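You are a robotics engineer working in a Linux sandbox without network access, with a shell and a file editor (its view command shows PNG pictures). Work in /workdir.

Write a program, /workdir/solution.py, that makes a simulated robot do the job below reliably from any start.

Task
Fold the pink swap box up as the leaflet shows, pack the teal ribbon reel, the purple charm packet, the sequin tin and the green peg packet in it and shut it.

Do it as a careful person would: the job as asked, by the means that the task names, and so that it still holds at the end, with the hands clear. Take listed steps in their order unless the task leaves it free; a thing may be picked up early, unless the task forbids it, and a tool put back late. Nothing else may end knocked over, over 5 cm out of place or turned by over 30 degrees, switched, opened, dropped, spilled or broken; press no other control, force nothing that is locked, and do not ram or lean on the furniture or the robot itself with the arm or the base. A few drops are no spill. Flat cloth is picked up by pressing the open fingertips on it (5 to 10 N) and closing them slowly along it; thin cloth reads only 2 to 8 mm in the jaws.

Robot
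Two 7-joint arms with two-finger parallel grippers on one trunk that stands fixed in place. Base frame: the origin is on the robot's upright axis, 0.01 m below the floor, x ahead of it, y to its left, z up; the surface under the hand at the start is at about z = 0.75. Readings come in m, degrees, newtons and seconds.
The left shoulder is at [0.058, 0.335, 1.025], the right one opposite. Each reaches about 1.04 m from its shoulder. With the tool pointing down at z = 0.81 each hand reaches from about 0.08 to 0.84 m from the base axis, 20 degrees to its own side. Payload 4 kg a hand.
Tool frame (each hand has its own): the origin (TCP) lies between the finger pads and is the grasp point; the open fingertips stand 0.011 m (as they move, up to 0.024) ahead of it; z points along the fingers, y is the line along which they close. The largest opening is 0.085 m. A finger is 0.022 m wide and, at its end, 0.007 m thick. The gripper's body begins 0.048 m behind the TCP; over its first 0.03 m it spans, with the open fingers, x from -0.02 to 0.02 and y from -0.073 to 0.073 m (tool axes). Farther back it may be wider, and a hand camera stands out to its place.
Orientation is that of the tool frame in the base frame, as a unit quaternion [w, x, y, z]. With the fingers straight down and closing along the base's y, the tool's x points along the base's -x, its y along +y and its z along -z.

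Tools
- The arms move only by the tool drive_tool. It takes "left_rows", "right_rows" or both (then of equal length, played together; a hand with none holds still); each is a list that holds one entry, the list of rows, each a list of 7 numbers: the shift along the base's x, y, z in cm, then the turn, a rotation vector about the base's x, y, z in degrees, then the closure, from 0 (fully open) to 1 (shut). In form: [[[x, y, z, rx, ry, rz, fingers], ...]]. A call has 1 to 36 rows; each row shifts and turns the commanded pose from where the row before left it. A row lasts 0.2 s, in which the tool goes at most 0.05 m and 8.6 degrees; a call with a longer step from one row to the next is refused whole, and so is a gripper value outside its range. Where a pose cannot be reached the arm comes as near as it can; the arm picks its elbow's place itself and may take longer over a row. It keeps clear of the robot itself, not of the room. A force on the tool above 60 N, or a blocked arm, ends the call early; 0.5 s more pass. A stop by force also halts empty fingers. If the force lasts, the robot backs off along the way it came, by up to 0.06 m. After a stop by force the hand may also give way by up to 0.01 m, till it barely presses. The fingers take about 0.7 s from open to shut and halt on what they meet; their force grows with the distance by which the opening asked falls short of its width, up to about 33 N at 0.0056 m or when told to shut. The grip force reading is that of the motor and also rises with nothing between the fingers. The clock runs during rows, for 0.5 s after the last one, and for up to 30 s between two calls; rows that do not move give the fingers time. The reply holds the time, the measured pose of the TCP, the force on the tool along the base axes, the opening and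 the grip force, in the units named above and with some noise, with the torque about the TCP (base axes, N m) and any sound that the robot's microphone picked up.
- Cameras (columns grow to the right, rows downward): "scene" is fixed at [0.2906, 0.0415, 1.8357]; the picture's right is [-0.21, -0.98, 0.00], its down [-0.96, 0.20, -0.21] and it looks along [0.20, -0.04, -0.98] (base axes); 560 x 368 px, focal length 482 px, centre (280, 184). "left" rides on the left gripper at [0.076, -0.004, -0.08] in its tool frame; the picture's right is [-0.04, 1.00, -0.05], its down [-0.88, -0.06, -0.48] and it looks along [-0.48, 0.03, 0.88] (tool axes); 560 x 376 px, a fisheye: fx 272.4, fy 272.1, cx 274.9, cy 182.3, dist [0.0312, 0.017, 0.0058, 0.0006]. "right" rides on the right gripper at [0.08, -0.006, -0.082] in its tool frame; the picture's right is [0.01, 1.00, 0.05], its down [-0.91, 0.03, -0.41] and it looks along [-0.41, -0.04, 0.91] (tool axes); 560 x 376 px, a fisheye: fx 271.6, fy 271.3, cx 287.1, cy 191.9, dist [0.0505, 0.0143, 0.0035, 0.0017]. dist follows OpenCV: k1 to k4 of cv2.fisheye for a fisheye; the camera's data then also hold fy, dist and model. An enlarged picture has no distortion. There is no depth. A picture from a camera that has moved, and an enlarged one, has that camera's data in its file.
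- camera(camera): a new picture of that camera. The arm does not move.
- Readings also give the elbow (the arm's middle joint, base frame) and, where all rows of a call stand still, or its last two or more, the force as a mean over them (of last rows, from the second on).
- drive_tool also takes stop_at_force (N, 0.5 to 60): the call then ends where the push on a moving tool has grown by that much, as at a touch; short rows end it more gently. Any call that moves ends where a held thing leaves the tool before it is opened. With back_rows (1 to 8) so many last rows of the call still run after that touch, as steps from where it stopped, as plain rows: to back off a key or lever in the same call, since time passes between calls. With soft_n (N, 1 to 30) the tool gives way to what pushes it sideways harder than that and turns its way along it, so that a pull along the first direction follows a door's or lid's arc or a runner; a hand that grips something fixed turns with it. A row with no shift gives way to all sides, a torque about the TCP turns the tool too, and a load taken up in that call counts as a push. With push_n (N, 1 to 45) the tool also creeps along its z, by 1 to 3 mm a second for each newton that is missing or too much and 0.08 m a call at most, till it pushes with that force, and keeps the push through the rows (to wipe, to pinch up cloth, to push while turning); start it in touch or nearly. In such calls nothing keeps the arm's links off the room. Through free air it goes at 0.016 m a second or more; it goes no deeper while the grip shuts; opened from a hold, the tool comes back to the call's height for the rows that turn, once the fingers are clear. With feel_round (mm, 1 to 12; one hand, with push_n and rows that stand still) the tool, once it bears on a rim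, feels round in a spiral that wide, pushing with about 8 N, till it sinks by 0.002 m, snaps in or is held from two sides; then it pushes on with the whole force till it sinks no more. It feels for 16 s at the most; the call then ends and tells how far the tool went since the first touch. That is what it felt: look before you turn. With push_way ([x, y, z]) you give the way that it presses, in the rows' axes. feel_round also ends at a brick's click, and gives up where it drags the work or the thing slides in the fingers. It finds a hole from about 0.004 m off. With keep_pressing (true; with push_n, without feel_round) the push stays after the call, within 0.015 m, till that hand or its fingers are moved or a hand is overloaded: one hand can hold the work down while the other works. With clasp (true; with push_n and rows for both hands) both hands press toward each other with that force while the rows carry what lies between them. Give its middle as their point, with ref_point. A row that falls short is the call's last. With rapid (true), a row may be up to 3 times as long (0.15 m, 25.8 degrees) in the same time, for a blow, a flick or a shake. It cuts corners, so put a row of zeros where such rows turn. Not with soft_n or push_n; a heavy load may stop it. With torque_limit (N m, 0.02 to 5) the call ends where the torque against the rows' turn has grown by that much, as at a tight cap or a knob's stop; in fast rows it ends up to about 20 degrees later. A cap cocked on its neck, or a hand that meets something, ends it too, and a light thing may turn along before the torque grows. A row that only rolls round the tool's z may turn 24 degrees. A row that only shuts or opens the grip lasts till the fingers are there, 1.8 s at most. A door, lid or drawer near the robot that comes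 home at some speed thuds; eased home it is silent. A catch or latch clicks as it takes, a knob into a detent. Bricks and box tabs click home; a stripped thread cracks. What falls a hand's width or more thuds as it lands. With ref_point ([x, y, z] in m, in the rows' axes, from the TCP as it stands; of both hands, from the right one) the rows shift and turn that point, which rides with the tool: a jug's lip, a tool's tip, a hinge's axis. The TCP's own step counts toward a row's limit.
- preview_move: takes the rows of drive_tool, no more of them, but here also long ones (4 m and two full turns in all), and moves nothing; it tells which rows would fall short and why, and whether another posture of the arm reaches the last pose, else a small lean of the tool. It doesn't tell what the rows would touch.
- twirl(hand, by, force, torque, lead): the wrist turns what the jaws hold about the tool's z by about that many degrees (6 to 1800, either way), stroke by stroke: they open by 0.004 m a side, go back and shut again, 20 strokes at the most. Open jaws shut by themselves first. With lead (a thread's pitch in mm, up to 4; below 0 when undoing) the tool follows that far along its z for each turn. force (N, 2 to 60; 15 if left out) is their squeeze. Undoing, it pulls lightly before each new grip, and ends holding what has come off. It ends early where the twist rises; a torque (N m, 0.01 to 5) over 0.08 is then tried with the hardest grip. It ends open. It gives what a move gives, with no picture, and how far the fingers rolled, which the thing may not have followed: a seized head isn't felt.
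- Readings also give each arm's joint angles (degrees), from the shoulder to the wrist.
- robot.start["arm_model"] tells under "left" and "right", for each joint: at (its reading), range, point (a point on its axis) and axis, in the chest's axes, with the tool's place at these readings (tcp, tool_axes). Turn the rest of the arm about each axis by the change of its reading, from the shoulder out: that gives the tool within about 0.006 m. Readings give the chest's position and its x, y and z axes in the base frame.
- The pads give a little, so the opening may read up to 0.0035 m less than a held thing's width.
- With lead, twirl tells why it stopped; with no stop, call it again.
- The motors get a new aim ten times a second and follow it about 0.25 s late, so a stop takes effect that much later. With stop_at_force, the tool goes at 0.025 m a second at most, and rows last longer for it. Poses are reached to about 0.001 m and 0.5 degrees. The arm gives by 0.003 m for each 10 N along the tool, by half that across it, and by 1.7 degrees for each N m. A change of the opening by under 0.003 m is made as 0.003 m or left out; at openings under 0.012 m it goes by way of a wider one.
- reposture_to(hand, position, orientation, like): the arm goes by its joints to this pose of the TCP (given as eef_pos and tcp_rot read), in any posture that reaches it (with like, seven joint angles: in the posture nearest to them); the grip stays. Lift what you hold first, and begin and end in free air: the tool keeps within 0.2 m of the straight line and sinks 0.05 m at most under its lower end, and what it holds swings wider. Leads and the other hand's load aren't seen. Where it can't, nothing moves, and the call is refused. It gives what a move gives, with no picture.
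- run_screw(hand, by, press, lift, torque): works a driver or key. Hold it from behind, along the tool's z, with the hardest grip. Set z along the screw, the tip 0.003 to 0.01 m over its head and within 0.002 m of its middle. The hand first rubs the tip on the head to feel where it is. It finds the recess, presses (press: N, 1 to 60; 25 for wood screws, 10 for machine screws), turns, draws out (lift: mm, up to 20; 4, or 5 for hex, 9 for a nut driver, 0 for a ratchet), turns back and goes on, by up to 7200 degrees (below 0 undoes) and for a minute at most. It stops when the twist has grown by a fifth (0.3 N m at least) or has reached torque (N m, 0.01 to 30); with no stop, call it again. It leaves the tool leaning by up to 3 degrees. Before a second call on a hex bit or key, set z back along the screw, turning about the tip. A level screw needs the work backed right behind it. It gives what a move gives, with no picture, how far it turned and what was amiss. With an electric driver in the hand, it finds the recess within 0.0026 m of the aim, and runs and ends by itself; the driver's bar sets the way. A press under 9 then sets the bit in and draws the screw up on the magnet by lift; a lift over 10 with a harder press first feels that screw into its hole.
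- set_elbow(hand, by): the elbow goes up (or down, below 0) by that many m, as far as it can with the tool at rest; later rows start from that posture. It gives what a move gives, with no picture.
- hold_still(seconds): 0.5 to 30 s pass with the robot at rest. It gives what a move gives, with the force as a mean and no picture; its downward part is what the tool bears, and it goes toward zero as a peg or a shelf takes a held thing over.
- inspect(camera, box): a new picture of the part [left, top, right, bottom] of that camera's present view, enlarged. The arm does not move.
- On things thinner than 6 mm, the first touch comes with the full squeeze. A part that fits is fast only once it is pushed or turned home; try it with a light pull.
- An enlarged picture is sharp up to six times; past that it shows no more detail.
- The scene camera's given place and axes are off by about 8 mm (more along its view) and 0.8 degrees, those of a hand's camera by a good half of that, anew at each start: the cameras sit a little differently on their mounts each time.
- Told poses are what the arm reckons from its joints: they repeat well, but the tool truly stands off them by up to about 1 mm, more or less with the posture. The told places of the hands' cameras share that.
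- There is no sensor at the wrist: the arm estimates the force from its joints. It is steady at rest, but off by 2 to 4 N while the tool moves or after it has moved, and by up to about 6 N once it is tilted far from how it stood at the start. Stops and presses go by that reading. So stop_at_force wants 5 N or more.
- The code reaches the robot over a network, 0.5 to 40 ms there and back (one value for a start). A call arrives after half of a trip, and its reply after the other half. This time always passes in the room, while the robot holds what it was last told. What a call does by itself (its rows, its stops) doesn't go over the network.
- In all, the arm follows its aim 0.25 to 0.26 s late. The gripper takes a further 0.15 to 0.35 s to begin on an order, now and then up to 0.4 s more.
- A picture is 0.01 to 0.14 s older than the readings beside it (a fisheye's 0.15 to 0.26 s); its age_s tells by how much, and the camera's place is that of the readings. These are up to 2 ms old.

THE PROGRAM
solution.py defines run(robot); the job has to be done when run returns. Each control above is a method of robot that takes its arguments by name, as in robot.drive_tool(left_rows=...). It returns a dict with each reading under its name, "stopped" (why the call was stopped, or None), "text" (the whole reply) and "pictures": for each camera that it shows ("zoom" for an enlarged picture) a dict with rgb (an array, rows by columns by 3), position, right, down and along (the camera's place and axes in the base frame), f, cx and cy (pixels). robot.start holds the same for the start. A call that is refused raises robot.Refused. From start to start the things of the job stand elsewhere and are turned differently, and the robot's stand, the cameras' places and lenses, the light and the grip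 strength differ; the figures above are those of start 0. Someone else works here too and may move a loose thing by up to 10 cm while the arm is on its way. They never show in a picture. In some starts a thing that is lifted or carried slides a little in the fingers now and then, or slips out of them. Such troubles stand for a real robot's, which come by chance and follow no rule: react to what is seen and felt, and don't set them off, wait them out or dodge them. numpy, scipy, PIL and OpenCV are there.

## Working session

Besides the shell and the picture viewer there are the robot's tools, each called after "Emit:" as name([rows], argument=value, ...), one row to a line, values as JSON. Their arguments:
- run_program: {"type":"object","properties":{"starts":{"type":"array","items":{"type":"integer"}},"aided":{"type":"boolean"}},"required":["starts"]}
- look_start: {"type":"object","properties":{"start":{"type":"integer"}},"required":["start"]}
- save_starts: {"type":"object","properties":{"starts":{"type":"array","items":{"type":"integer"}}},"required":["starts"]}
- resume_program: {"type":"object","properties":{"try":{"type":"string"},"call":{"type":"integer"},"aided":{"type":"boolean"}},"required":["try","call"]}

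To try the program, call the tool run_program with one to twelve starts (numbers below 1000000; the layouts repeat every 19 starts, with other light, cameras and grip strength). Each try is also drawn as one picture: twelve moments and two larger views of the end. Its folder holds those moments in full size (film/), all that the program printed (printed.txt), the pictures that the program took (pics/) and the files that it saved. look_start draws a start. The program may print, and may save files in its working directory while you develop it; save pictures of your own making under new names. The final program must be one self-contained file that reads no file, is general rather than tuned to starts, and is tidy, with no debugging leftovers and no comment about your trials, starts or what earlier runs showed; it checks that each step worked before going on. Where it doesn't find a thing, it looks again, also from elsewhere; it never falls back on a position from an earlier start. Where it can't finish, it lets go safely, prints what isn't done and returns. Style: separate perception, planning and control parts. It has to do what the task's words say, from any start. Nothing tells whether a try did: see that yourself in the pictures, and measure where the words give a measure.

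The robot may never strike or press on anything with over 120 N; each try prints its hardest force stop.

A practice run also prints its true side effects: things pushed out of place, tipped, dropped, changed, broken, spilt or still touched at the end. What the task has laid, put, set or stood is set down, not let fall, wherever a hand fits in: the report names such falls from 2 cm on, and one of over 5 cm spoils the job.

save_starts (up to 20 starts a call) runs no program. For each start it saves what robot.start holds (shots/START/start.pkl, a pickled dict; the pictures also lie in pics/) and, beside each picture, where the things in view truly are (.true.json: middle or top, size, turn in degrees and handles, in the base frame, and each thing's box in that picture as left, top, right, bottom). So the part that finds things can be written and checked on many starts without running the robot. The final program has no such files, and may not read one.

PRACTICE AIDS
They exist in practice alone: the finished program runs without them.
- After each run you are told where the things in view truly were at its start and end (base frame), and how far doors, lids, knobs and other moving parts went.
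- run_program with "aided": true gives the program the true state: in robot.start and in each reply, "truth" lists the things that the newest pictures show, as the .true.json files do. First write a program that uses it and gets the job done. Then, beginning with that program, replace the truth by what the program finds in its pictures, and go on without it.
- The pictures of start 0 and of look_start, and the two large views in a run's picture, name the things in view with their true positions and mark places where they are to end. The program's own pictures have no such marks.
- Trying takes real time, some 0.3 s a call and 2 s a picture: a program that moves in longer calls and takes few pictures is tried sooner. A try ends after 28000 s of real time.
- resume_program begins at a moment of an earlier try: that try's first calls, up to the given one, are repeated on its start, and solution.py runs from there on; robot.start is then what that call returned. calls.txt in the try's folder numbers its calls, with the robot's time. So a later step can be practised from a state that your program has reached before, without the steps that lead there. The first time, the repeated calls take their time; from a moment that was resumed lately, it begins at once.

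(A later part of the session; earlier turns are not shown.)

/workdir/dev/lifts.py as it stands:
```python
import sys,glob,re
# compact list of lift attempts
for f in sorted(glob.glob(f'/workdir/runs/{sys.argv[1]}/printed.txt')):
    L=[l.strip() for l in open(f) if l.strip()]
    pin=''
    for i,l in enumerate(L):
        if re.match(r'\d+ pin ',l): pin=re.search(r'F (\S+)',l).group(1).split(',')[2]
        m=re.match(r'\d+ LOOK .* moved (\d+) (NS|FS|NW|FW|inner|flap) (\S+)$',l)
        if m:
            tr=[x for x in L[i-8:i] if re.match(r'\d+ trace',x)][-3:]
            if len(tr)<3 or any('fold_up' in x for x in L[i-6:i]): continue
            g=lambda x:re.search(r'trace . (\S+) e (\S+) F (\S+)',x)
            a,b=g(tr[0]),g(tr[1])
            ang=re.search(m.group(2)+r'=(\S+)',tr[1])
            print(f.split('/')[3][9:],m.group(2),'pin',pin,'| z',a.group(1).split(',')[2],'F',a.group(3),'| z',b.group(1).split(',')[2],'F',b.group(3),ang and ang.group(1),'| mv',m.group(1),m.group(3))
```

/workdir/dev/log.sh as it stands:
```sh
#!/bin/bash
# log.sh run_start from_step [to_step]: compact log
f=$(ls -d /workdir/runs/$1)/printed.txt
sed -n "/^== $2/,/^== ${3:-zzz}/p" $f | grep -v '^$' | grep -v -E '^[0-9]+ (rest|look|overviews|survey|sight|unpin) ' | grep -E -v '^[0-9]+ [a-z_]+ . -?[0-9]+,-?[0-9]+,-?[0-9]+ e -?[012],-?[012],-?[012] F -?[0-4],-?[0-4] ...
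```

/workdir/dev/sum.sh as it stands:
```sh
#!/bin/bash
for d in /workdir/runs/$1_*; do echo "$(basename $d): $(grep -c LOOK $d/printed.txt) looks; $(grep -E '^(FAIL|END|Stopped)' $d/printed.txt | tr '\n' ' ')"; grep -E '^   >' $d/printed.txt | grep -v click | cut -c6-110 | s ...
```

Emit:
run_program(starts=[4,5,6,7,8,9,11], aided=true)

```text
start 4: the program ran to its end; ended at 482 s after 209 calls; force stops 0; side effects: none; picture: runs/059_start4/film.png
truly, at the start (base frame, m): pink swap box middle [0.403, 0.144, 0.74], turned 176.0 degrees; teal ribbon reel middle [0.498, -0.17, 0.748], turned 130.0 degrees; pink swap box inside top [0.403, 0.143, 0.742], turned 176.0 degrees; purple charm packet middle [0.349, 0.444, 0.748], turned -146.0 degrees; sequin tin middle [0.609, 0.437, 0.749], turned -64.0 degrees; green peg packet middle [0.589, -0.348, 0.748], turned 144.0 degrees; pink swap box inner wall middle [0.416, 0.309, 0.74], turned to 0.0 degrees (shut 90.0, open 0.0); pink swap box left lid wing middle [0.482, -0.082, 0.74], turned to 0.0 degrees (shut 90.0, open 0.0); pink swap box wall top middle [0.414, 0.282, 0.74], turned to -0.0 degrees (shut 90.0, open 0.0); pink swap box lid middle [0.387, -0.071, 0.74], turned to 0.0 degrees (shut 90.0, open 0.0); pink swap box left front ear middle [0.517, 0.249, 0.74], turned to -0.0 degrees (shut 90.0, open 0.0); pink swap box front wall middle [0.412, 0.255, 0.74], turned to -0.0 degrees (shut 90.0, open 0.0); pink swap box lid flap middle [0.38, -0.172, 0.74], turned to 0.0 degrees (shut 90.0, open 0.0); pink swap box left back ear middle [0.5, 0.027, 0.74], turned to 0.0 degrees (shut 90.0, open 0.0); pink swap box back wall middle [0.395, 0.034, 0.74], turned to -0.0 degrees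 (shut 90.0, open 0.0); pink swap box right lid wing middle [0.292, -0.067, 0.74], turned to 0.0 degrees (shut 90.0, open 0.0)
truly, at the end (base frame, m): pink swap box middle [0.421, 0.03, 0.74], turned -178.0 degrees; teal ribbon reel middle [0.46, -0.453, 0.748], turned 110.0 degrees; pink swap box inside top [0.421, 0.029, 0.742], turned -178.0 degrees; purple charm packet middle [0.349, 0.444, 0.748], turned -146.0 degrees; sequin tin middle [0.609, 0.437, 0.749], turned -64.0 degrees; green peg packet middle [0.577, -0.46, 0.748], turned 180.0 degrees; pink swap box lid flap middle [0.434, -0.287, 0.74], turned to 0.0 degrees (shut 90.0, open 0.0); pink swap box inner wall middle [0.415, 0.162, 0.786], turned to 29.2 degrees (shut 90.0, open 0.0); pink swap box lid middle [0.43, -0.186, 0.74], turned to 0.0 degrees (shut 90.0, open 0.0); pink swap box wall top middle [0.415, 0.163, 0.76], turned to 48.5 degrees (shut 90.0, open 0.0); pink swap box left lid wing middle [0.525, -0.185, 0.74], turned to 0.0 degrees (shut 90.0, open 0.0); pink swap box right lid wing middle [0.334, -0.193, 0.74], turned to 0.0 degrees (shut 90.0, open 0.0); pink swap box front wall middle [0.416, 0.14, 0.748], turned to 19.6 degrees (shut 90.0, open 0.0); pink swap box left front ear middle [0.47, 0.12, 0.765], turned to 82.0 degrees (shut 90.0, open 0.0); pink swap box right front ear middle [0.365, 0.113, 0.765], turned to 85.9 degrees (shut 90.0, open 0.0); pink swap box back wall middle [0.425, -0.08, 0.74], turned to -0.0 degrees (shut 90.0, open 0.0)
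truly, parts that move: pink swap box inner wall turns from 90 (shut) to 0 (open) degrees: 0 at the start, 0 to 60.5 on the way, 29.2 at the end; pink swap box left lid wing turns from 90 (shut) to 0 (open) degrees: 0 at the start, 0 to 0 on the way, 0 at the end; pink swap box wall top turns from 90 (shut) to 0 (open) degrees: -0 at the start, -0 to 93.6 on the way, 48.5 at the end; pink swap box lid turns from 90 (shut) to 0 (open) degrees: 0 at the start, -0.1 to 0 on the way, 0 at the end; pink swap box left front ear turns from 90 (shut) to 0 (open) degrees: -0 at the start, -69 to 153.4 on the way, 82 at the end; pink swap box front wall turns from 90 (shut) to 0 (open) degrees: -0 at the start, -0 to 87.2 on the way, 19.6 at the end; pink swap box lid flap turns from 90 (shut) to 0 (open) degrees: 0 at the start, 0 to 0 on the way, 0 at the end; pink swap box left back ear turns from 90 (shut) to 0 (open) degrees: 0 at the start, -69 to 161.7 on the way, 86.6 at the end

start 5: the program ran to its end; ended at 502 s after 226 calls; force stops 0; side effects: none; picture: runs/059_start5/film.png
truly, at the start (base frame, m): pink swap box middle [0.493, 0.102, 0.733], turned -159.0 degrees; teal ribbon reel middle [0.634, 0.286, 0.741], turned 174.0 degrees; pink swap box inside top [0.494, 0.1, 0.734], turned -159.0 degrees; purple charm packet middle [0.834, 0.324, 0.74], turned -97.0 degrees; sequin tin middle [0.363, -0.269, 0.741], turned 164.0 degrees; green peg packet middle [0.373, -0.128, 0.74], turned 5.0 degrees; pink swap box right lid wing middle [0.482, -0.137, 0.733], turned to 0.0 degrees (shut 90.0, open 0.0); pink swap box lid flap middle [0.606, -0.195, 0.733], turned to 0.0 degrees (shut 90.0, open 0.0); pink swap box lid middle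 [0.57, -0.1, 0.733], turned to 0.0 degrees (shut 90.0, open 0.0); pink swap box inner wall middle [0.434, 0.256, 0.733], turned to 0.0 degrees (shut 90.0, open 0.0); pink swap box wall top middle [0.444, 0.231, 0.733], turned to -0.0 degrees (shut 90.0, open 0.0); pink swap box front wall middle [0.453, 0.205, 0.733], turned to -0.0 degrees (shut 90.0, open 0.0); pink swap box left front ear middle [0.551, 0.244, 0.733], turned to -0.0 degrees (shut 90.0, open 0.0); pink swap box right back ear middle [0.434, -0.039, 0.733], turned to 0.0 degrees (shut 90.0, open 0.0); pink swap box right front ear middle [0.354, 0.169, 0.733], turned to -0.0 degrees (shut 90.0, open 0.0); pink swap box back wall middle [0.533, -0.002, 0.733], turned to -0.0 degrees (shut 90.0, open 0.0)
truly, at the end (base frame, m): pink swap box middle [0.452, 0.03, 0.733], turned -177.0 degrees; teal ribbon reel middle [0.498, 0.448, 0.741], turned 179.0 degrees; pink swap box inside top [0.452, 0.028, 0.734], turned -177.0 degrees; purple charm packet middle [0.834, 0.324, 0.74], turned -97.0 degrees; sequin tin middle [0.342, -0.453, 0.741], turned 152.0 degrees; green peg packet middle [0.46, -0.452, 0.74], turned 0.0 degrees; pink swap box lid flap middle [0.469, -0.287, 0.733], turned to 0.0 degrees (shut 90.0, open 0.0); pink swap box inner wall middle [0.444, 0.162, 0.779], turned to 29.8 degrees (shut 90.0, open 0.0); pink swap box wall top middle [0.444, 0.163, 0.752], turned to 46.6 degrees (shut 90.0, open 0.0); pink swap box lid middle [0.464, -0.186, 0.733], turned to 0.0 degrees (shut 90.0, open 0.0); pink swap box right lid wing middle [0.368, -0.194, 0.733], turned to 0.0 degrees (shut 90.0, open 0.0); pink swap box left lid wing middle [0.559, -0.184, 0.733], turned to 0.0 degrees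 (shut 90.0, open 0.0); pink swap box front wall middle [0.446, 0.139, 0.741], turned to 19.9 degrees (shut 90.0, open 0.0); pink swap box left front ear middle [0.5, 0.121, 0.758], turned to 79.7 degrees (shut 90.0, open 0.0); pink swap box right front ear middle [0.395, 0.111, 0.756], turned to 88.1 degrees (shut 90.0, open 0.0); pink swap box back wall middle [0.458, -0.081, 0.733], turned to -0.0 degrees (shut 90.0, open 0.0)
truly, parts that move: pink swap box right lid wing turns from 90 (shut) to 0 (open) degrees: 0 at the start, 0 to 0 on the way, 0 at the end; pink swap box lid flap turns from 90 (shut) to 0 (open) degrees: 0 at the start, 0 to 0 on the way, 0 at the end; pink swap box lid turns from 90 (shut) to 0 (open) degrees: 0 at the start, -0.1 to 0 on the way, 0 at the end; pink swap box inner wall turns from 90 (shut) to 0 (open) degrees: 0 at the start, 0 to 60 on the way, 29.8 at the end; pink swap box wall top turns from 90 (shut) to 0 (open) degrees: -0 at the start, -0.1 to 92.2 on the way, 46.6 at the end; pink swap box front wall turns from 90 (shut) to 0 (open) degrees: -0 at the start, -0.1 to 88.6 on the way, 19.9 at the end; pink swap box left front ear turns from 90 (shut) to 0 (open) degrees: -0 at the start, -68.2 to 149.5 on the way, 79.7 at the end; pink swap box right back ear turns from 90 (shut) to 0 (open) degrees: 0 at the start, -64.7 to 159.8 on the way, 85.7 at the end

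start 6: the program ran to its end; ended at 503 s after 225 calls; force stops 0; side effects: none; picture: runs/059_start6/film.png
truly, at the start (base frame, m): pink swap box middle [0.4, 0.136, 0.746], turned 170.0 degrees; teal ribbon reel middle [0.402, 0.498, 0.755], turned 150.0 degrees; pink swap box inside top [0.4, 0.134, 0.748], turned 170.0 degrees; purple charm packet middle [0.577, -0.122, 0.754], turned -158.0 degrees; sequin tin middle [0.455, -0.303, 0.754], turned -136.0 degrees; green peg packet middle [0.4, 0.375, 0.753], turned -105.0 degrees; pink swap box inner wall middle [0.429, 0.299, 0.746], turned to 0.0 degrees (shut 90.0, open 0.0); pink swap box wall top middle [0.425, 0.272, 0.746], turned to -0.0 degrees (shut 90.0, open 0.0); pink swap box left lid wing middle [0.455, -0.097, 0.746], turned to 0.0 degrees (shut 90.0, open 0.0); pink swap box front wall middle [0.42, 0.245, 0.746], turned to -0.0 degrees (shut 90.0, open 0.0); pink swap box lid middle [0.361, -0.077, 0.746], turned to -0.0 degrees (shut 90.0, open 0.0); pink swap box left back ear middle [0.484, 0.009, 0.746], turned to 0.0 degrees (shut 90.0, open 0.0); pink swap box left front ear middle [0.524, 0.228, 0.746], turned to -0.0 degrees (shut 90.0, open 0.0); pink swap box right front ear middle [0.316, 0.266, 0.746], turned to -0.0 degrees (shut 90.0, open 0.0); pink swap box back wall middle [0.38, 0.027, 0.746], turned to -0.0 degrees (shut 90.0, open 0.0); pink swap box lid flap middle [0.343, -0.176, 0.746], turned to 0.0 degrees (shut 90.0, open 0.0)
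truly, at the end (base frame, m): pink swap box middle [0.423, 0.033, 0.746], turned -177.0 degrees; teal ribbon reel middle [0.402, 0.498, 0.755], turned 150.0 degrees; pink swap box inside top [0.424, 0.031, 0.748], turned -177.0 degrees; purple charm packet middle [0.601, -0.453, 0.754], turned 180.0 degrees; sequin tin middle [0.48, -0.441, 0.754], turned -139.0 degrees; green peg packet middle [0.501, 0.432, 0.753], turned -180.0 degrees; pink swap box lid flap middle [0.442, -0.284, 0.746], turned to 0.0 degrees (shut 90.0, open 0.0); pink swap box inner wall middle [0.416, 0.163, 0.792], turned to 33.3 degrees (shut 90.0, open 0.0); pink swap box wall top middle [0.416, 0.166, 0.765], turned to 48.1 degrees (shut 90.0, open 0.0); pink swap box lid middle [0.436, -0.183, 0.746], turned to -0.0 degrees (shut 90.0, open 0.0); pink swap box right lid wing middle [0.341, -0.192, 0.746], turned to 0.0 degrees (shut 90.0, open 0.0); pink swap box left lid wing middle [0.532, -0.181, 0.746], turned to 0.0 degrees (shut 90.0, open 0.0); pink swap box front wall middle [0.417, 0.142, 0.754], turned to 19.3 degrees (shut 90.0, open 0.0); pink swap box left front ear middle [0.471, 0.122, 0.77], turned to 83.0 degrees (shut 90.0, open 0.0); pink swap box right front ear middle [0.366, 0.115, 0.77], turned to 84.5 degrees (shut 90.0, open 0.0); pink swap box back wall middle [0.43, -0.078, 0.746], turned to 0.0 degrees (shut 90.0, open 0.0)
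truly, parts that move: pink swap box inner wall turns from 90 (shut) to 0 (open) degrees: 0 at the start, 0 to 62.6 on the way, 33.3 at the end; pink swap box wall top turns from 90 (shut) to 0 (open) degrees: -0 at the start, -0 to 93.5 on the way, 48.1 at the end; pink swap box left lid wing turns from 90 (shut) to 0 (open) degrees: 0 at the start, 0 to 0 on the way, 0 at the end; pink swap box front wall turns from 90 (shut) to 0 (open) degrees: -0 at the start, -0 to 88 on the way, 19.3 at the end; pink swap box lid turns from 90 (shut) to 0 (open) degrees: -0 at the start, -0 to -0 on the way, -0 at the end; pink swap box left back ear turns from 90 (shut) to 0 (open) degrees: 0 at the start, -68.1 to 160.6 on the way, 85.9 at the end; pink swap box left front ear turns from 90 (shut) to 0 (open) degrees: -0 at the start, -68.1 to 155.8 on the way, 83 at the end; pink swap box right front ear turns from 90 (shut) to 0 (open) degrees: -0 at the start, -54.1 to 157.4 on the way, 84.5 at the end

start 7: the program ran to its end; ended at 505 s after 226 calls; force stops 0; side effects: none; picture: runs/059_start7/film.png
truly, at the start (base frame, m): pink swap box middle [0.518, -0.134, 0.737], turned -175.0 degrees; teal ribbon reel middle [0.554, -0.576, 0.745], turned -37.0 degrees; pink swap box inside top [0.519, -0.136, 0.738], turned -175.0 degrees; purple charm packet middle [0.684, 0.081, 0.744], turned -19.0 degrees; sequin tin middle [0.46, -0.522, 0.745], turned 178.0 degrees; green peg packet middle [0.573, 0.115, 0.745], turned 162.0 degrees; pink swap box inner wall middle [0.504, 0.031, 0.737], turned to 0.0 degrees (shut 90.0, open 0.0); pink swap box wall top middle [0.506, 0.004, 0.737], turned to -0.0 degrees (shut 90.0, open 0.0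); pink swap box front wall middle [0.509, -0.024, 0.737], turned to -0.0 degrees (shut 90.0, open 0.0); pink swap box right front ear middle [0.403, -0.031, 0.737], turned to -0.0 degrees (shut 90.0, open 0.0); pink swap box left front ear middle [0.614, -0.013, 0.737], turned to -0.0 degrees (shut 90.0, open 0.0); pink swap box lid flap middle [0.546, -0.45, 0.737], turned to 0.0 degrees (shut 90.0, open 0.0); pink swap box right side middle [0.413, -0.143, 0.737], turned to 0.0 degrees (shut 90.0, open 0.0); pink swap box right lid wing middle [0.442, -0.361, 0.737], turned to 0.0 degrees (shut 90.0, open 0.0); pink swap box lid middle [0.537, -0.349, 0.737], turned to 0.0 degrees (shut 90.0, open 0.0); pink swap box left side middle [0.624, -0.125, 0.737], turned to 0.0 degrees (shut 90.0, open 0.0)
truly, at the end (base frame, m): pink swap box middle [0.52, 0.042, 0.737], turned -176.0 degrees; teal ribbon reel middle [0.554, -0.576, 0.745], turned -37.0 degrees; pink swap box inside top [0.52, 0.04, 0.738], turned -176.0 degrees; purple charm packet middle [0.696, 0.376, 0.744], turned 0.0 degrees; sequin tin middle [0.384, -0.6, 0.745], turned -154.0 degrees; green peg packet middle [0.576, 0.4, 0.745], turned -180.0 degrees; pink swap box lid flap middle [0.54, -0.275, 0.737], turned to 0.0 degrees (shut 90.0, open 0.0); pink swap box inner wall middle [0.513, 0.153, 0.794], turned to 51.3 degrees (shut 90.0, open 0.0); pink swap box wall top middle [0.512, 0.166, 0.772], turned to 32.8 degrees (shut 90.0, open 0.0); pink swap box right lid wing middle [0.438, -0.183, 0.737], turned to 0.0 degrees (shut 90.0, open 0.0); pink swap box front wall middle [0.513, 0.147, 0.753], turned to 40.6 degrees (shut 90.0, open 0.0); pink swap box lid middle [0.534, -0.174,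 0.737], turned to 0.0 degrees (shut 90.0, open 0.0); pink swap box right front ear middle [0.463, 0.123, 0.76], turned to 88.2 degrees (shut 90.0, open 0.0); pink swap box left front ear middle [0.567, 0.131, 0.761], turned to 85.1 degrees (shut 90.0, open 0.0); pink swap box left lid wing middle [0.629, -0.171, 0.737], turned to 0.0 degrees (shut 90.0, open 0.0); pink swap box right back ear middle [0.472, -0.046, 0.76], turned to 85.5 degrees (shut 90.0, open 0.0)
truly, parts that move: pink swap box inner wall turns from 90 (shut) to 0 (open) degrees: 0 at the start, 0 to 110.4 on the way, 51.3 at the end; pink swap box wall top turns from 90 (shut) to 0 (open) degrees: -0 at the start, -0 to 74 on the way, 32.8 at the end; pink swap box front wall turns from 90 (shut) to 0 (open) degrees: -0 at the start, -0 to 90.2 on the way, 40.6 at the end; pink swap box right front ear turns from 90 (shut) to 0 (open) degrees: -0 at the start, -66.7 to 160.2 on the way, 88.2 at the end; pink swap box left front ear turns from 90 (shut) to 0 (open) degrees: -0 at the start, -50.1 to 152.4 on the way, 85.1 at the end; pink swap box lid flap turns from 90 (shut) to 0 (open) degrees: 0 at the start, 0 to 0 on the way, 0 at the end; pink swap box right side turns from 90 (shut) to 0 (open) degrees: 0 at the start, 0 to 157.1 on the way, 91.6 at the end; pink swap box right lid wing turns from 90 (shut) to 0 (open) degrees: 0 at the start, 0 to 0 on the way, 0 at the end

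start 8: the program ran to its end; ended at 479 s after 215 calls; force stops 0; side effects: none; picture: runs/059_start8/film.png
truly, at the start (base frame, m): pink swap box middle [0.506, -0.081, 0.744], turned -9.0 degrees; teal ribbon reel middle [0.555, -0.381, 0.753], turned -37.0 degrees; pink swap box inside top [0.507, -0.079, 0.746], turned -9.0 degrees; purple charm packet middle [0.757, 0.379, 0.752], turned 137.0 degrees; sequin tin middle [0.372, -0.297, 0.752], turned 35.0 degrees; green peg packet middle [0.627, 0.373, 0.751], turned -50.0 degrees; pink swap box lid middle [0.54, 0.133, 0.744], turned to 0.0 degrees (shut 90.0, open 0.0); pink swap box left lid wing middle [0.446, 0.151, 0.744], turned to 0.0 degrees (shut 90.0, open 0.0); pink swap box lid flap middle [0.556, 0.233, 0.744], turned to 0.0 degrees (shut 90.0, open 0.0); pink swap box inner wall middle [0.481, -0.244, 0.744], turned to 0.0 degrees (shut 90.0, open 0.0); pink swap box right lid wing middle [0.635, 0.121, 0.744], turned to 0.0 degrees (shut 90.0, open 0.0); pink swap box wall top middle [0.485, -0.217, 0.744], turned to -0.0 degrees (shut 90.0, open 0.0); pink swap box back wall middle [0.524, 0.029, 0.744], turned to -0.0 degrees (shut 90.0, open 0.0); pink swap box right front ear middle [0.593, -0.208, 0.744], turned to -0.0 degrees (shut 90.0, open 0.0); pink swap box front wall middle [0.489, -0.19, 0.744], turned to -0.0 degrees (shut 90.0, open 0.0); pink swap box left back ear middle [0.42, 0.045, 0.744], turned to 0.0 degrees (shut 90.0, open 0.0)
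truly, at the end (base frame, m): pink swap box middle [0.51, -0.032, 0.744], turned -3.0 degrees; teal ribbon reel middle [0.555, -0.381, 0.753], turned -37.0 degrees; pink swap box inside top [0.51, -0.031, 0.746], turned -3.0 degrees; purple charm packet middle [0.757, 0.379, 0.752], turned 137.0 degrees; sequin tin middle [0.451, -0.458, 0.752], turned 17.0 degrees; green peg packet middle [0.584, 0.468, 0.751], turned 0.0 degrees; pink swap box lid flap middle [0.528, 0.284, 0.744], turned to 0.0 degrees (shut 90.0, open 0.0); pink swap box inner wall middle [0.502, -0.165, 0.79], turned to 30.3 degrees (shut 90.0, open 0.0); pink swap box left lid wing middle [0.427, 0.192, 0.744], turned to 0.0 degrees (shut 90.0, open 0.0); pink swap box wall top middle [0.502, -0.166, 0.763], turned to 46.1 degrees (shut 90.0, open 0.0); pink swap box lid middle [0.523, 0.184, 0.744], turned to 0.0 degrees (shut 90.0, open 0.0); pink swap box front wall middle [0.504, -0.142, 0.752], turned to 18.6 degrees (shut 90.0, open 0.0); pink swap box left front ear middle [0.452, -0.116, 0.769], turned to 82.2 degrees (shut 90.0, open 0.0); pink swap box right front ear middle [0.558, -0.122, 0.769], turned to 82.1 degrees (shut 90.0, open 0.0); pink swap box right lid wing middle [0.618, 0.181, 0.744], turned to 0.0 degrees (shut 90.0, open 0.0); pink swap box left back ear middle [0.46, 0.057, 0.769], turned to 83.8 degrees (shut 90.0, open 0.0)
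truly, parts that move: pink swap box lid turns from 90 (shut) to 0 (open) degrees: 0 at the start, 0 to 0 on the way, 0 at the end; pink swap box left lid wing turns from 90 (shut) to 0 (open) degrees: 0 at the start, 0 to 0 on the way, 0 at the end; pink swap box lid flap turns from 90 (shut) to 0 (open) degrees: 0 at the start, 0 to 0 on the way, 0 at the end; pink swap box inner wall turns from 90 (shut) to 0 (open) degrees: 0 at the start, 0 to 57.5 on the way, 30.3 at the end; pink swap box right lid wing turns from 90 (shut) to 0 (open) degrees: 0 at the start, 0 to 0 on the way, 0 at the end; pink swap box wall top turns from 90 (shut) to 0 (open) degrees: -0 at the start, -0 to 90.4 on the way, 46.1 at the end; pink swap box back wall turns from 90 (shut) to 0 (open) degrees: -0 at the start, -0 to -0 on the way, -0 at the end; pink swap box right front ear turns from 90 (shut) to 0 (open) degrees: -0 at the start, -40.1 to 153.1 on the way, 82.1 at the end

start 9: the program ran to its end; ended at 485 s after 214 calls; force stops 0; side effects: none; picture: runs/059_start9/film.png
truly, at the start (base frame, m): pink swap box middle [0.544, 0.028, 0.739], turned 174.0 degrees; teal ribbon reel middle [0.51, 0.476, 0.747], turned -5.0 degrees; pink swap box inside top [0.543, 0.026, 0.741], turned 174.0 degrees; purple charm packet middle [0.651, -0.362, 0.747], turned -75.0 degrees; sequin tin middle [0.438, 0.31, 0.747], turned 5.0 degrees; green peg packet middle [0.754, -0.32, 0.746], turned -76.0 degrees; pink swap box lid middle [0.52, -0.187, 0.739], turned to 0.0 degrees (shut 90.0, open 0.0); pink swap box right lid wing middle [0.424, -0.18, 0.739], turned to 0.0 degrees (shut 90.0, open 0.0); pink swap box lid flap middle [0.508, -0.288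, 0.739], turned to 0.0 degrees (shut 90.0, open 0.0); pink swap box left lid wing middle [0.614, -0.201, 0.739], turned to 0.0 degrees (shut 90.0, open 0.0); pink swap box back wall middle [0.531, -0.082, 0.739], turned to -0.0 degrees (shut 90.0, open 0.0); pink swap box right back ear middle [0.427, -0.07, 0.739], turned to 0.0 degrees (shut 90.0, open 0.0); pink swap box inner wall middle [0.562, 0.192, 0.739], turned to 0.0 degrees (shut 90.0, open 0.0); pink swap box left back ear middle [0.636, -0.094, 0.739], turned to 0.0 degrees (shut 90.0, open 0.0); pink swap box wall top middle [0.559, 0.165, 0.739], turned to -0.0 degrees (shut 90.0, open 0.0); pink swap box right front ear middle [0.451, 0.151, 0.739], turned to -0.0 degrees (shut 90.0, open 0.0)
truly, at the end (base frame, m): pink swap box middle [0.472, 0.031, 0.739], turned -178.0 degrees; teal ribbon reel middle [0.51, 0.476, 0.747], turned -5.0 degrees; pink swap box inside top [0.472, 0.03, 0.741], turned -178.0 degrees; purple charm packet middle [0.601, -0.384, 0.747], turned -53.0 degrees; sequin tin middle [0.413, 0.404, 0.747], turned 9.0 degrees; green peg packet middle [0.754, -0.32, 0.746], turned -76.0 degrees; pink swap box lid flap middle [0.484, -0.286, 0.739], turned to 0.0 degrees (shut 90.0, open 0.0); pink swap box inner wall middle [0.467, 0.163, 0.785], turned to 31.3 degrees (shut 90.0, open 0.0); pink swap box wall top middle [0.466, 0.165, 0.758], turned to 46.0 degrees (shut 90.0, open 0.0); pink swap box right lid wing middle [0.384, -0.192, 0.739], turned to 0.0 degrees (shut 90.0, open 0.0); pink swap box lid middle [0.48, -0.185, 0.739], turned to 0.0 degrees (shut 90.0, open 0.0); pink swap box front wall middle [0.467, 0.141, 0.747], turned to 19.1 degrees (shut 90.0,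 open 0.0); pink swap box left lid wing middle [0.575, -0.184, 0.739], turned to 0.0 degrees (shut 90.0, open 0.0); pink swap box left front ear middle [0.523, 0.124, 0.765], turned to 75.5 degrees (shut 90.0, open 0.0); pink swap box right front ear middle [0.417, 0.112, 0.763], turned to 90.7 degrees (shut 90.0, open 0.0); pink swap box back wall middle [0.476, -0.079, 0.739], turned to -0.0 degrees (shut 90.0, open 0.0)
truly, parts that move: pink swap box lid turns from 90 (shut) to 0 (open) degrees: 0 at the start, 0 to 0 on the way, 0 at the end; pink swap box right lid wing turns from 90 (shut) to 0 (open) degrees: 0 at the start, 0 to 0 on the way, 0 at the end; pink swap box lid flap turns from 90 (shut) to 0 (open) degrees: 0 at the start, 0 to 0 on the way, 0 at the end; pink swap box left lid wing turns from 90 (shut) to 0 (open) degrees: 0 at the start, 0 to 0 on the way, 0 at the end; pink swap box back wall turns from 90 (shut) to 0 (open) degrees: -0 at the start, -0 to 0.1 on the way, -0 at the end; pink swap box right back ear turns from 90 (shut) to 0 (open) degrees: 0 at the start, -58.9 to 162.8 on the way, 87.3 at the end; pink swap box inner wall turns from 90 (shut) to 0 (open) degrees: 0 at the start, 0 to 62.7 on the way, 31.3 at the end; pink swap box left back ear turns from 90 (shut) to 0 (open) degrees: 0 at the start, -64.6 to 157.8 on the way, 84.4 at the end

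start 11: the program ran to its end; ended at 916 s after 424 calls; force stops 0; side effects: none; picture: runs/059_start11/film.png
truly, at the start (base frame, m): pink swap box middle [0.55, 0.12, 0.748], turned -145.0 degrees; teal ribbon reel middle [0.622, -0.252, 0.756], turned 84.0 degrees; pink swap box inside top [0.551, 0.119, 0.749], turned -145.0 degrees; purple charm packet middle [0.514, 0.512, 0.756], turned -59.0 degrees; sequin tin middle [0.473, -0.148, 0.757], turned 66.0 degrees; green peg packet middle [0.616, 0.403, 0.755], turned -43.0 degrees; pink swap box right back ear middle [0.525, -0.031, 0.748], turned to 0.0 degrees (shut 90.0, open 0.0); pink swap box inner wall middle [0.456, 0.256, 0.748], turned to 0.0 degrees (shut 90.0, open 0.0); pink swap box left front ear middle [0.573, 0.273, 0.748], turned to -0.0 degrees (shut 90.0, open 0.0); pink swap box wall top middle [0.471, 0.234, 0.748], turned to -0.0 degrees (shut 90.0, open 0.0); pink swap box right lid wing middle [0.595, -0.115, 0.748], turned to 0.0 degrees (shut 90.0, open 0.0); pink swap box right side middle [0.463, 0.06, 0.748], turned to 0.0 degrees (shut 90.0, open 0.0); pink swap box front wall middle [0.487, 0.211, 0.748], turned to -0.0 degrees (shut 90.0, open 0.0); pink swap box back wall middle [0.613, 0.029, 0.748], turned to -0.0 degrees (shut 90.0, open 0.0); pink swap box lid middle [0.672, -0.058, 0.748], turned to 0.0 degrees (shut 90.0, open 0.0); pink swap box right front ear middle [0.399, 0.153, 0.748], turned to -0.0 degrees (shut 90.0, open 0.0)
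truly, at the end (base frame, m): pink swap box inside top [0.507, 0.048, 0.749], turned -176.0 degrees; pink swap box wall top middle [0.502, 0.133, 0.796], turned to 86.5 degrees (shut 90.0, open 0.0); pink swap box front wall middle [0.502, 0.137, 0.772], turned to 89.4 degrees (shut 90.0, open 0.0); pink swap box inner wall middle [0.502, 0.13, 0.773], turned to 93.1 degrees (shut 90.0, open 0.0); pink swap box lid flap middle [0.502, 0.125, 0.773], turned to 85.4 degrees (shut 90.0, open 0.0); pink swap box lid middle [0.507, 0.043, 0.794], turned to 93.8 degrees (shut 90.0, open 0.0); pink swap box right side middle [0.425, 0.045, 0.772], turned to 89.5 degrees (shut 90.0, open 0.0); pink swap box right lid wing middle [0.433, 0.041, 0.775], turned to 97.4 degrees (shut 90.0, open 0.0); pink swap box back wall middle [0.513, -0.037, 0.772], turned to 87.5 degrees (shut 90.0, open 0.0); pink swap box left lid wing middle [0.583, 0.051, 0.775], turned to 94.6 degrees (shut 90.0, open 0.0); pink swap box left side middle [0.589, 0.055, 0.772], turned to 89.5 degrees (shut 90.0, open 0.0)
truly, parts that move: pink swap box right back ear turns from 90 (shut) to 0 (open) degrees: 0 at the start, -67.9 to 160.6 on the way, 89.4 at the end; pink swap box inner wall turns from 90 (shut) to 0 (open) degrees: 0 at the start, 0 to 114.4 on the way, 93.1 at the end; pink swap box left front ear turns from 90 (shut) to 0 (open) degrees: -0 at the start, -48.4 to 155.2 on the way, 89.6 at the end; pink swap box wall top turns from 90 (shut) to 0 (open) degrees: -0 at the start, -0.1 to 92.1 on the way, 86.5 at the end; pink swap box right lid wing turns from 90 (shut) to 0 (open) degrees: 0 at the start, 0 to 163.6 on the way, 97.4 at the end; pink swap box right side turns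 from 90 (shut) to 0 (open) degrees: 0 at the start, 0 to 157.5 on the way, 89.5 at the end; pink swap box front wall turns from 90 (shut) to 0 (open) degrees: -0 at the start, -0.1 to 90.5 on the way, 89.4 at the end; pink swap box back wall turns from 90 (shut) to 0 (open) degrees: -0 at the start, -0 to 90.5 on the way, 87.5 at the end
```

```bash
cd /workdir; dev/sum.sh 059 | cut -c1-220; python3 dev/lifts.py '059_*' | sort -k2,2 -s
```

```text
059_start11: 34 looks; END NBE=89 inner=93 FFE=90 top=86 NW=97 NS=90 front=89 back=88 lid=94 NFE=90 FS=90 FBE=89 FW=95 flap=85 
059_start4: 15 looks; FAIL lock_inner_wall the inner wall is not locked END inner=29 FW=0 top=48 lid=0 FFE=82 front=20 flap=0 FBE=87 back=-0 NW=0 NFE=86 NS=89 NBE=85 FS=89 
059_start5: 15 looks; FAIL lock_inner_wall the inner wall is not locked END NW=0 flap=0 lid=0 inner=30 top=47 front=20 FFE=80 NBE=86 NFE=88 back=-0 NS=92 FS=88 FBE=85 FW=0 
059_start6: 15 looks; FAIL lock_inner_wall the inner wall is not locked END inner=33 top=48 FW=0 front=19 lid=-0 FBE=86 FFE=83 NFE=84 back=0 flap=0 NS=90 NBE=86 FS=89 NW=0 
059_start7: 15 looks; FAIL lock_inner_wall the inner wall is not locked END inner=51 top=33 front=41 NFE=88 FFE=85 flap=0 NS=92 NW=0 lid=0 FS=89 NBE=86 back=-0 FBE=85 FW=0 
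059_start8: 15 looks; FAIL lock_inner_wall the inner wall is not locked END lid=0 NW=0 flap=0 inner=30 FW=0 top=46 back=-0 FFE=82 front=19 NBE=84 NFE=82 NS=89 FBE=87 FS=89 
      1 stopped in row 7 (right hand): the held thing left the tool; the commanded pose is now the measured one
059_start9: 15 looks; FAIL lock_inner_wall the inner wall is not locked END lid=0 NW=0 flap=0 FW=0 back=-0 NBE=87 inner=31 FBE=84 top=46 NFE=91 NS=91 front=19 FS=86 FFE=76 
      1 stopped in row 6 (right hand): the held thing left the tool; the commanded pose is now the measured one
11 FS pin 27 | z 1 F 3,-16,-2 | z 37 F 7,-15,8 48 | mv 7 22/20
4 FS pin 34 | z 1 F 0,-20,4 | z 36 F 5,-21,12 46 | mv 10 18/19
5 FS pin 32 | z 1 F 2,-18,0 | z 35 F 7,-19,12 46 | mv 13 19/19
6 FS pin 35 | z 2 F 1,-21,0 | z 36 F 3,-22,12 46 | mv 10 22/19
7 FS pin 23 | z 1 F 1,-17,0 | z 36 F 6,-17,10 47 | mv 14 21/20
8 FS pin 27 | z 1 F -1,-18,1 | z 38 F 1,-18,12 48 | mv 11 20/20
9 FS pin 31 | z 1 F -1,-20,-1 | z 37 F 4,-17,9 48 | mv 12 21/20
11 FW pin 20 | z 1 F -1,-16,0 | z 26 F -4,-17,5 38 | mv 16 23/15
11 NS pin 33 | z 1 F -1,18,7 | z 41 F -3,19,14 55 | mv 11 30/24
4 NS pin 42 | z 0 F -1,21,-1 | z 38 F -6,14,9 50 | mv 5 15/21
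5 NS pin 36 | z 1 F -2,17,5 | z 41 F -5,18,16 57 | mv 15 18/25
6 NS pin 47 | z 1 F -1,18,-1 | z 41 F -6,13,10 56 | mv 2 50/25
7 NS pin 29 | z 1 F 1,12,2 | z 37 F -1,16,9 48 | mv 19 21/20
8 NS pin 31 | z -1 F 0,22,1 | z 40 F -3,15,10 58 | mv 8 21/25
9 NS pin 28 | z 1 F -2,19,3 | z 40 F -5,19,13 55 | mv 13 17/24
11 NW pin 20 | z 0 F -1,19,-1 | z 30 F -3,19,11 50 | mv 9 26/22
11 flap pin 19 | z 1 F -17,0,3 | z 30 F -22,5,13 45 | mv 5 17/19
11 inner pin 25 | z 1 F 17,0,3 | z 41 F 17,4,18 56 | mv 6 26/25
4 inner pin 30 | z 1 F 27,-1,10 | z 33 F 8,-2,6 60 | mv 6 31/27
5 inner pin 31 | z 1 F 21,-1,7 | z 41 F 19,3,23 60 | mv 7 29/27
6 inner pin 28 | z 1 F 26,-3,8 | z 32 F 7,0,4 59 | mv 4 34/27
7 inner pin 24 | z 0 F 22,0,4 | z 33 F 6,-1,3 60 | mv 8 29/27
8 inner pin 25 | z 1 F 20,0,6 | z 33 F 4,2,4 57 | mv 7 26/26
9 inner pin 28 | z 1 F 21,1,6 | z 33 F 6,1,5 63 | mv 6 30/28
```

```bash
cd /workdir && for s in 059_start4 059_start7 059_start11 055_start2; do echo $s; dev/log.sh $s raise_front raise_back | cut -c1-140 | grep -v ' pin ' | tail -n +5 | head -24; done
```

```text
059_start4
163 trace l 194,-1,1 e 15,-1,2 F 27,-1,10  [-4 1 0 y-1] 
164 trace l 159,-1,33 e 3,-1,1 F 8,-2,6  [-10 1 0 y0] inner=60 top=10
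165 trace l 206,0,32 e 1,0,0 F -2,-1,1  [-8 0 0 y0] inner=27 top=1
167 LOOK fit 0.42 [-1 2 0 y0] moved 6 inner 31/27
171 trace l 64,0,85 e 0,0,1 F 2,-2,2 g36.0/0  [0 2 0 y0] inner=54 top=11 FFE=88 front=75 NFE=89 NS=90 FS=87
172 trace l 161,0,75 e 0,0,0 F -1,-2,0 g36.0/0  [0 2 0 y0] inner=28 top=1 FFE=82 front=37 NFE=86
174 LOOK fit 0.45 [-1 1 0 y0] moved 1 front 39/37 inner 42/28
== fold_wall_top 174 t 393.6
177 trace l 116,0,61 e 0,0,0 F 1,-1,-1  [0 1 0 y0] inner=30 FFE=87 front=69 NFE=88
178 trace l 77,0,51 e -4,0,16 F 0,5,34  [0 1 0 y0] top=94 FFE=89 front=87 FS=89
== lock_inner_wall 178 t 406.1
179 lock_inne r -26,-1,3 e 0,-6,18 F -7,1,36  [0 1 0 y0] 
180 trace l 38,0,13 e 0,0,0 F 2,-1,2  [0 1 0 y0] top=49 FFE=87 front=49
181 trace l 85,-1,9 e -1,-1,0 F -2,-1,2  [1 1 0 y0] FFE=85 front=35 NFE=86
182 trace l 88,-1,4 e 2,-1,7 F 3,2,19  [1 1 0 y0] FFE=82 front=11
183 trace l 86,-1,12 e 0,-1,-1 F 1,-1,1  [1 1 0 y0] front=26
184 trace l 87,0,4 e 1,0,7 F 4,2,19  [1 1 0 y0] front=12
185 trace l 90,-1,9 e 0,-1,0 F -2,0,1  [1 1 0 y0] front=25
186 trace l 92,-1,4 e 2,-1,7 F 1,2,18  [1 1 0 y0] front=8
187 trace l 91,-1,13 e 1,-1,0 F 1,-1,-1  [1 1 0 y0] front=24
188 trace l 91,-1,4 e 1,-1,7 F 2,1,18  [1 1 0 y0] front=8
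189 trace l 94,-1,9 e 0,-1,0 F 0,0,2  [1 1 0 y0] front=22
190 trace l 94,-1,4 e 0,-1,7 F 3,2,17  [1 1 0 y0] front=7
191 trace l 94,0,13 e 0,0,0 F 1,-1,1  [1 1 0 y0] front=22
059_start7
179 trace l 193,0,0 e 14,0,1 F 22,0,4  [-6 0 0 y0] 
180 trace l 156,0,33 e 2,0,2 F 6,-1,3  [-12 -1 0 y0] inner=60 top=12
181 trace l 205,0,32 e -1,0,0 F 0,1,1  [-10 -1 0 y0] inner=27 top=1
183 LOOK fit 0.44 [-2 2 0 y-1] moved 8 inner 29/27
187 trace l 64,0,86 e -1,0,2 F 2,2,6 g36.0/0  [-1 2 0 y-1] inner=53 top=11 front=76 FFE=88 FS=85
188 trace l 160,0,75 e 0,0,0 F -2,0,1 g36.0/0  [-1 2 0 y-1] inner=27 top=1 front=37 FFE=82
190 LOOK fit 0.45 [-1 -1 0 y-1] moved 3 front 40/37 inner 25/27
== fold_wall_top 190 t 417.5
193 trace l 115,1,60 e -1,1,0 F 3,0,-1  [-1 -1 0 y-1] front=69 FFE=86
194 trace l 74,-1,53 e -7,-1,18 F 0,7,32  [-1 -1 0 y-1] inner=34 top=68 front=90 NFE=90 FFE=95
== lock_inner_wall 194 t 429.8
195 lock_inne r -27,-4,4 e -2,-7,23 F -7,5,33  [-1 -1 0 y-1] top=70
196 trace l 35,1,14 e -3,1,0 F -1,-2,3  [0 -1 0 y0] inner=53 top=74 front=84 FFE=89 FS=89
197 trace l 72,3,5 e -14,3,-4 F -17,1,-1  [28 1 0 y0] inner=95 top=46
198 trace l 74,3,3 e -13,3,6 F -11,6,13  [28 1 0 y0] inner=99 top=44
199 trace l 71,3,10 e -15,3,-3 F -18,-1,-4  [28 1 0 y0] inner=93 top=41
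200 trace l 75,3,3 e -11,3,6 F -9,6,14  [28 1 0 y0] inner=110 top=33 front=86
201 trace l 89,0,8 e -1,0,-1 F 1,0,1  [21 1 0 y-1] inner=59 top=39 front=51 NFE=88 FFE=87
202 trace l 89,0,3 e -1,0,6 F 3,3,16  [21 1 0 y-1] 
204 trace l 89,0,3 e -1,0,6 F 3,5,17  [21 1 0 y-1] 
205 trace l 92,0,9 e -2,0,0 F 1,-1,1  [20 0 0 y-1] front=49
206 trace l 92,1,3 e -2,1,6 F 4,3,15  [20 0 0 y-1] 
208 trace l 93,0,4 e -1,0,7 F 5,4,15  [20 0 0 y-1] front=47
209 trace l 96,-1,8 e -2,-1,0 F -1,0,0  [20 0 0 y-1] inner=57 top=37
059_start11
163 trace l 191,-2,1 e 12,-2,2 F 17,0,3  [-7 -1 1 y0] 
164 trace l 163,-1,41 e 12,-1,9 F 17,4,18  [-15 -3 1 y1] inner=56 top=2
165 trace l 206,1,32 e 0,1,0 F 1,0,0  [-7 -2 1 y1] inner=25 top=0
167 LOOK fit 0.38 [-2 2 1 y0] moved 6 inner 26/25
171 trace l 64,0,86 e -1,0,2 F 3,2,3 g36.3/0  [-2 2 1 y0] inner=53 FFE=88 top=11 NS=88 front=74 NFE=88 FS=87
172 trace l 161,0,76 e 0,0,1 F 2,1,-1 g36.0/0  [-2 2 1 y0] inner=28 FFE=84 top=1 front=36 NFE=83
174 LOOK fit 0.43 [-2 0 1 y0] moved 1 front 38/36 inner 26/28
== fold_wall_top 174 t 398.6
177 trace l 116,0,61 e -1,0,0 F 3,0,-3  [-1 0 1 y0] FFE=87 front=68 NFE=87
178 trace l 76,-1,51 e -5,-1,16 F 0,6,27  [-1 0 1 y0] FFE=89 top=92 front=87 NFE=89 FS=89
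== lock_inner_wall 178 t 410.9
179 lock_inne r -29,-3,4 e 0,-7,22 F -7,2,35  [-1 0 1 y0] 
180 trace l 36,0,14 e -2,0,1 F -1,0,1  [-1 0 1 y0] inner=56 top=78 NS=90 front=85
181 trace l 82,1,7 e -4,1,-2 F -5,0,-3  [13 3 1 y0] inner=114 top=65 front=90
182 trace l 81,1,4 e -5,1,8 F -2,4,12  [13 3 1 y0] inner=102 top=78
183 trace l 81,2,10 e -5,2,-3 F -6,-2,-5  [13 3 1 y0] inner=104 top=76
   > heard: click, click
184 trace l 81,0,4 e -5,0,7 F -3,2,10  [13 3 1 y0] inner=100 top=80
186 trace l 91,0,52 e -2,0,11 F 3,3,20  [9 2 1 y0] inner=93 top=86
189 LOOK fit 0.51 [0 1 1 y0] moved 9 NS 90/90 FS 91/90 front 90/89
== raise_back_wall 195 t 449.6
055_start2
149 trace l 194,-1,1 e 15,-1,5 F 25,2,16  [-5 -2 1 y0] 
150 trace l 178,-1,34 e 15,-1,6 F 24,2,17  [-7 -2 1 y0] inner=39 top=6
151 trace l 206,0,32 e 1,0,0 F 0,0,0  [-7 -2 1 y0] inner=15 top=0
153 LOOK fit 0.37 [-2 0 1 y0] moved 4 inner 17/15
156 trace l 158,0,16 e 1,0,1 F 2,1,1 g36.3/0  [-1 0 1 y0] inner=18
157 trace l 65,0,86 e 0,0,2 F 3,0,4 g36.9/0  [-1 0 1 y0] inner=41 top=12 NFE=88 front=78 FFE=88 NS=87 FS=88
158 trace l 162,0,76 e 1,0,1 F 0,0,0 g36.0/0  [-1 0 1 y0] inner=23 top=3 NFE=84 front=38 FFE=83
160 LOOK fit 0.51 [-1 -1 1 y0] moved 1 front 43/38 inner 17/23
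== fold_wall_top 160 t 360.3
163 trace l 117,0,62 e 0,0,1 F 1,0,-1  [0 -1 1 y0] NFE=87 front=69 FFE=87 FS=86
164 trace l 78,0,51 e -3,0,16 F 1,6,33  [0 -1 1 y0] top=93 NFE=90 front=88 FFE=90 NS=89 FS=89
== lock_inner_wall 164 t 372.4
165 lock_inne r -28,-1,4 e -1,-5,17 F -6,2,33  [0 -1 1 y0] 
166 trace l 37,1,13 e -1,1,0 F -3,-1,1  [0 -1 1 y0] inner=43
167 trace l 77,1,7 e -9,1,-1 F -15,-1,2  [8 0 1 y0] inner=109 top=71 front=90
   > heard: click, click
168 trace l 77,1,4 e -9,1,7 F -13,2,14  [8 0 1 y0] inner=100 top=81
169 trace l 90,1,62 e 1,1,0 F 0,0,1  [8 0 1 y0] inner=98
170 trace l 88,0,51 e -1,0,10 F 1,5,23  [8 0 1 y0] inner=91 top=88
173 LOOK fit 0.49 [1 1 1 y0] moved 8 NS 89/90 FS 91/90 front 89/89
== raise_back_wall 179 t 405.8
```

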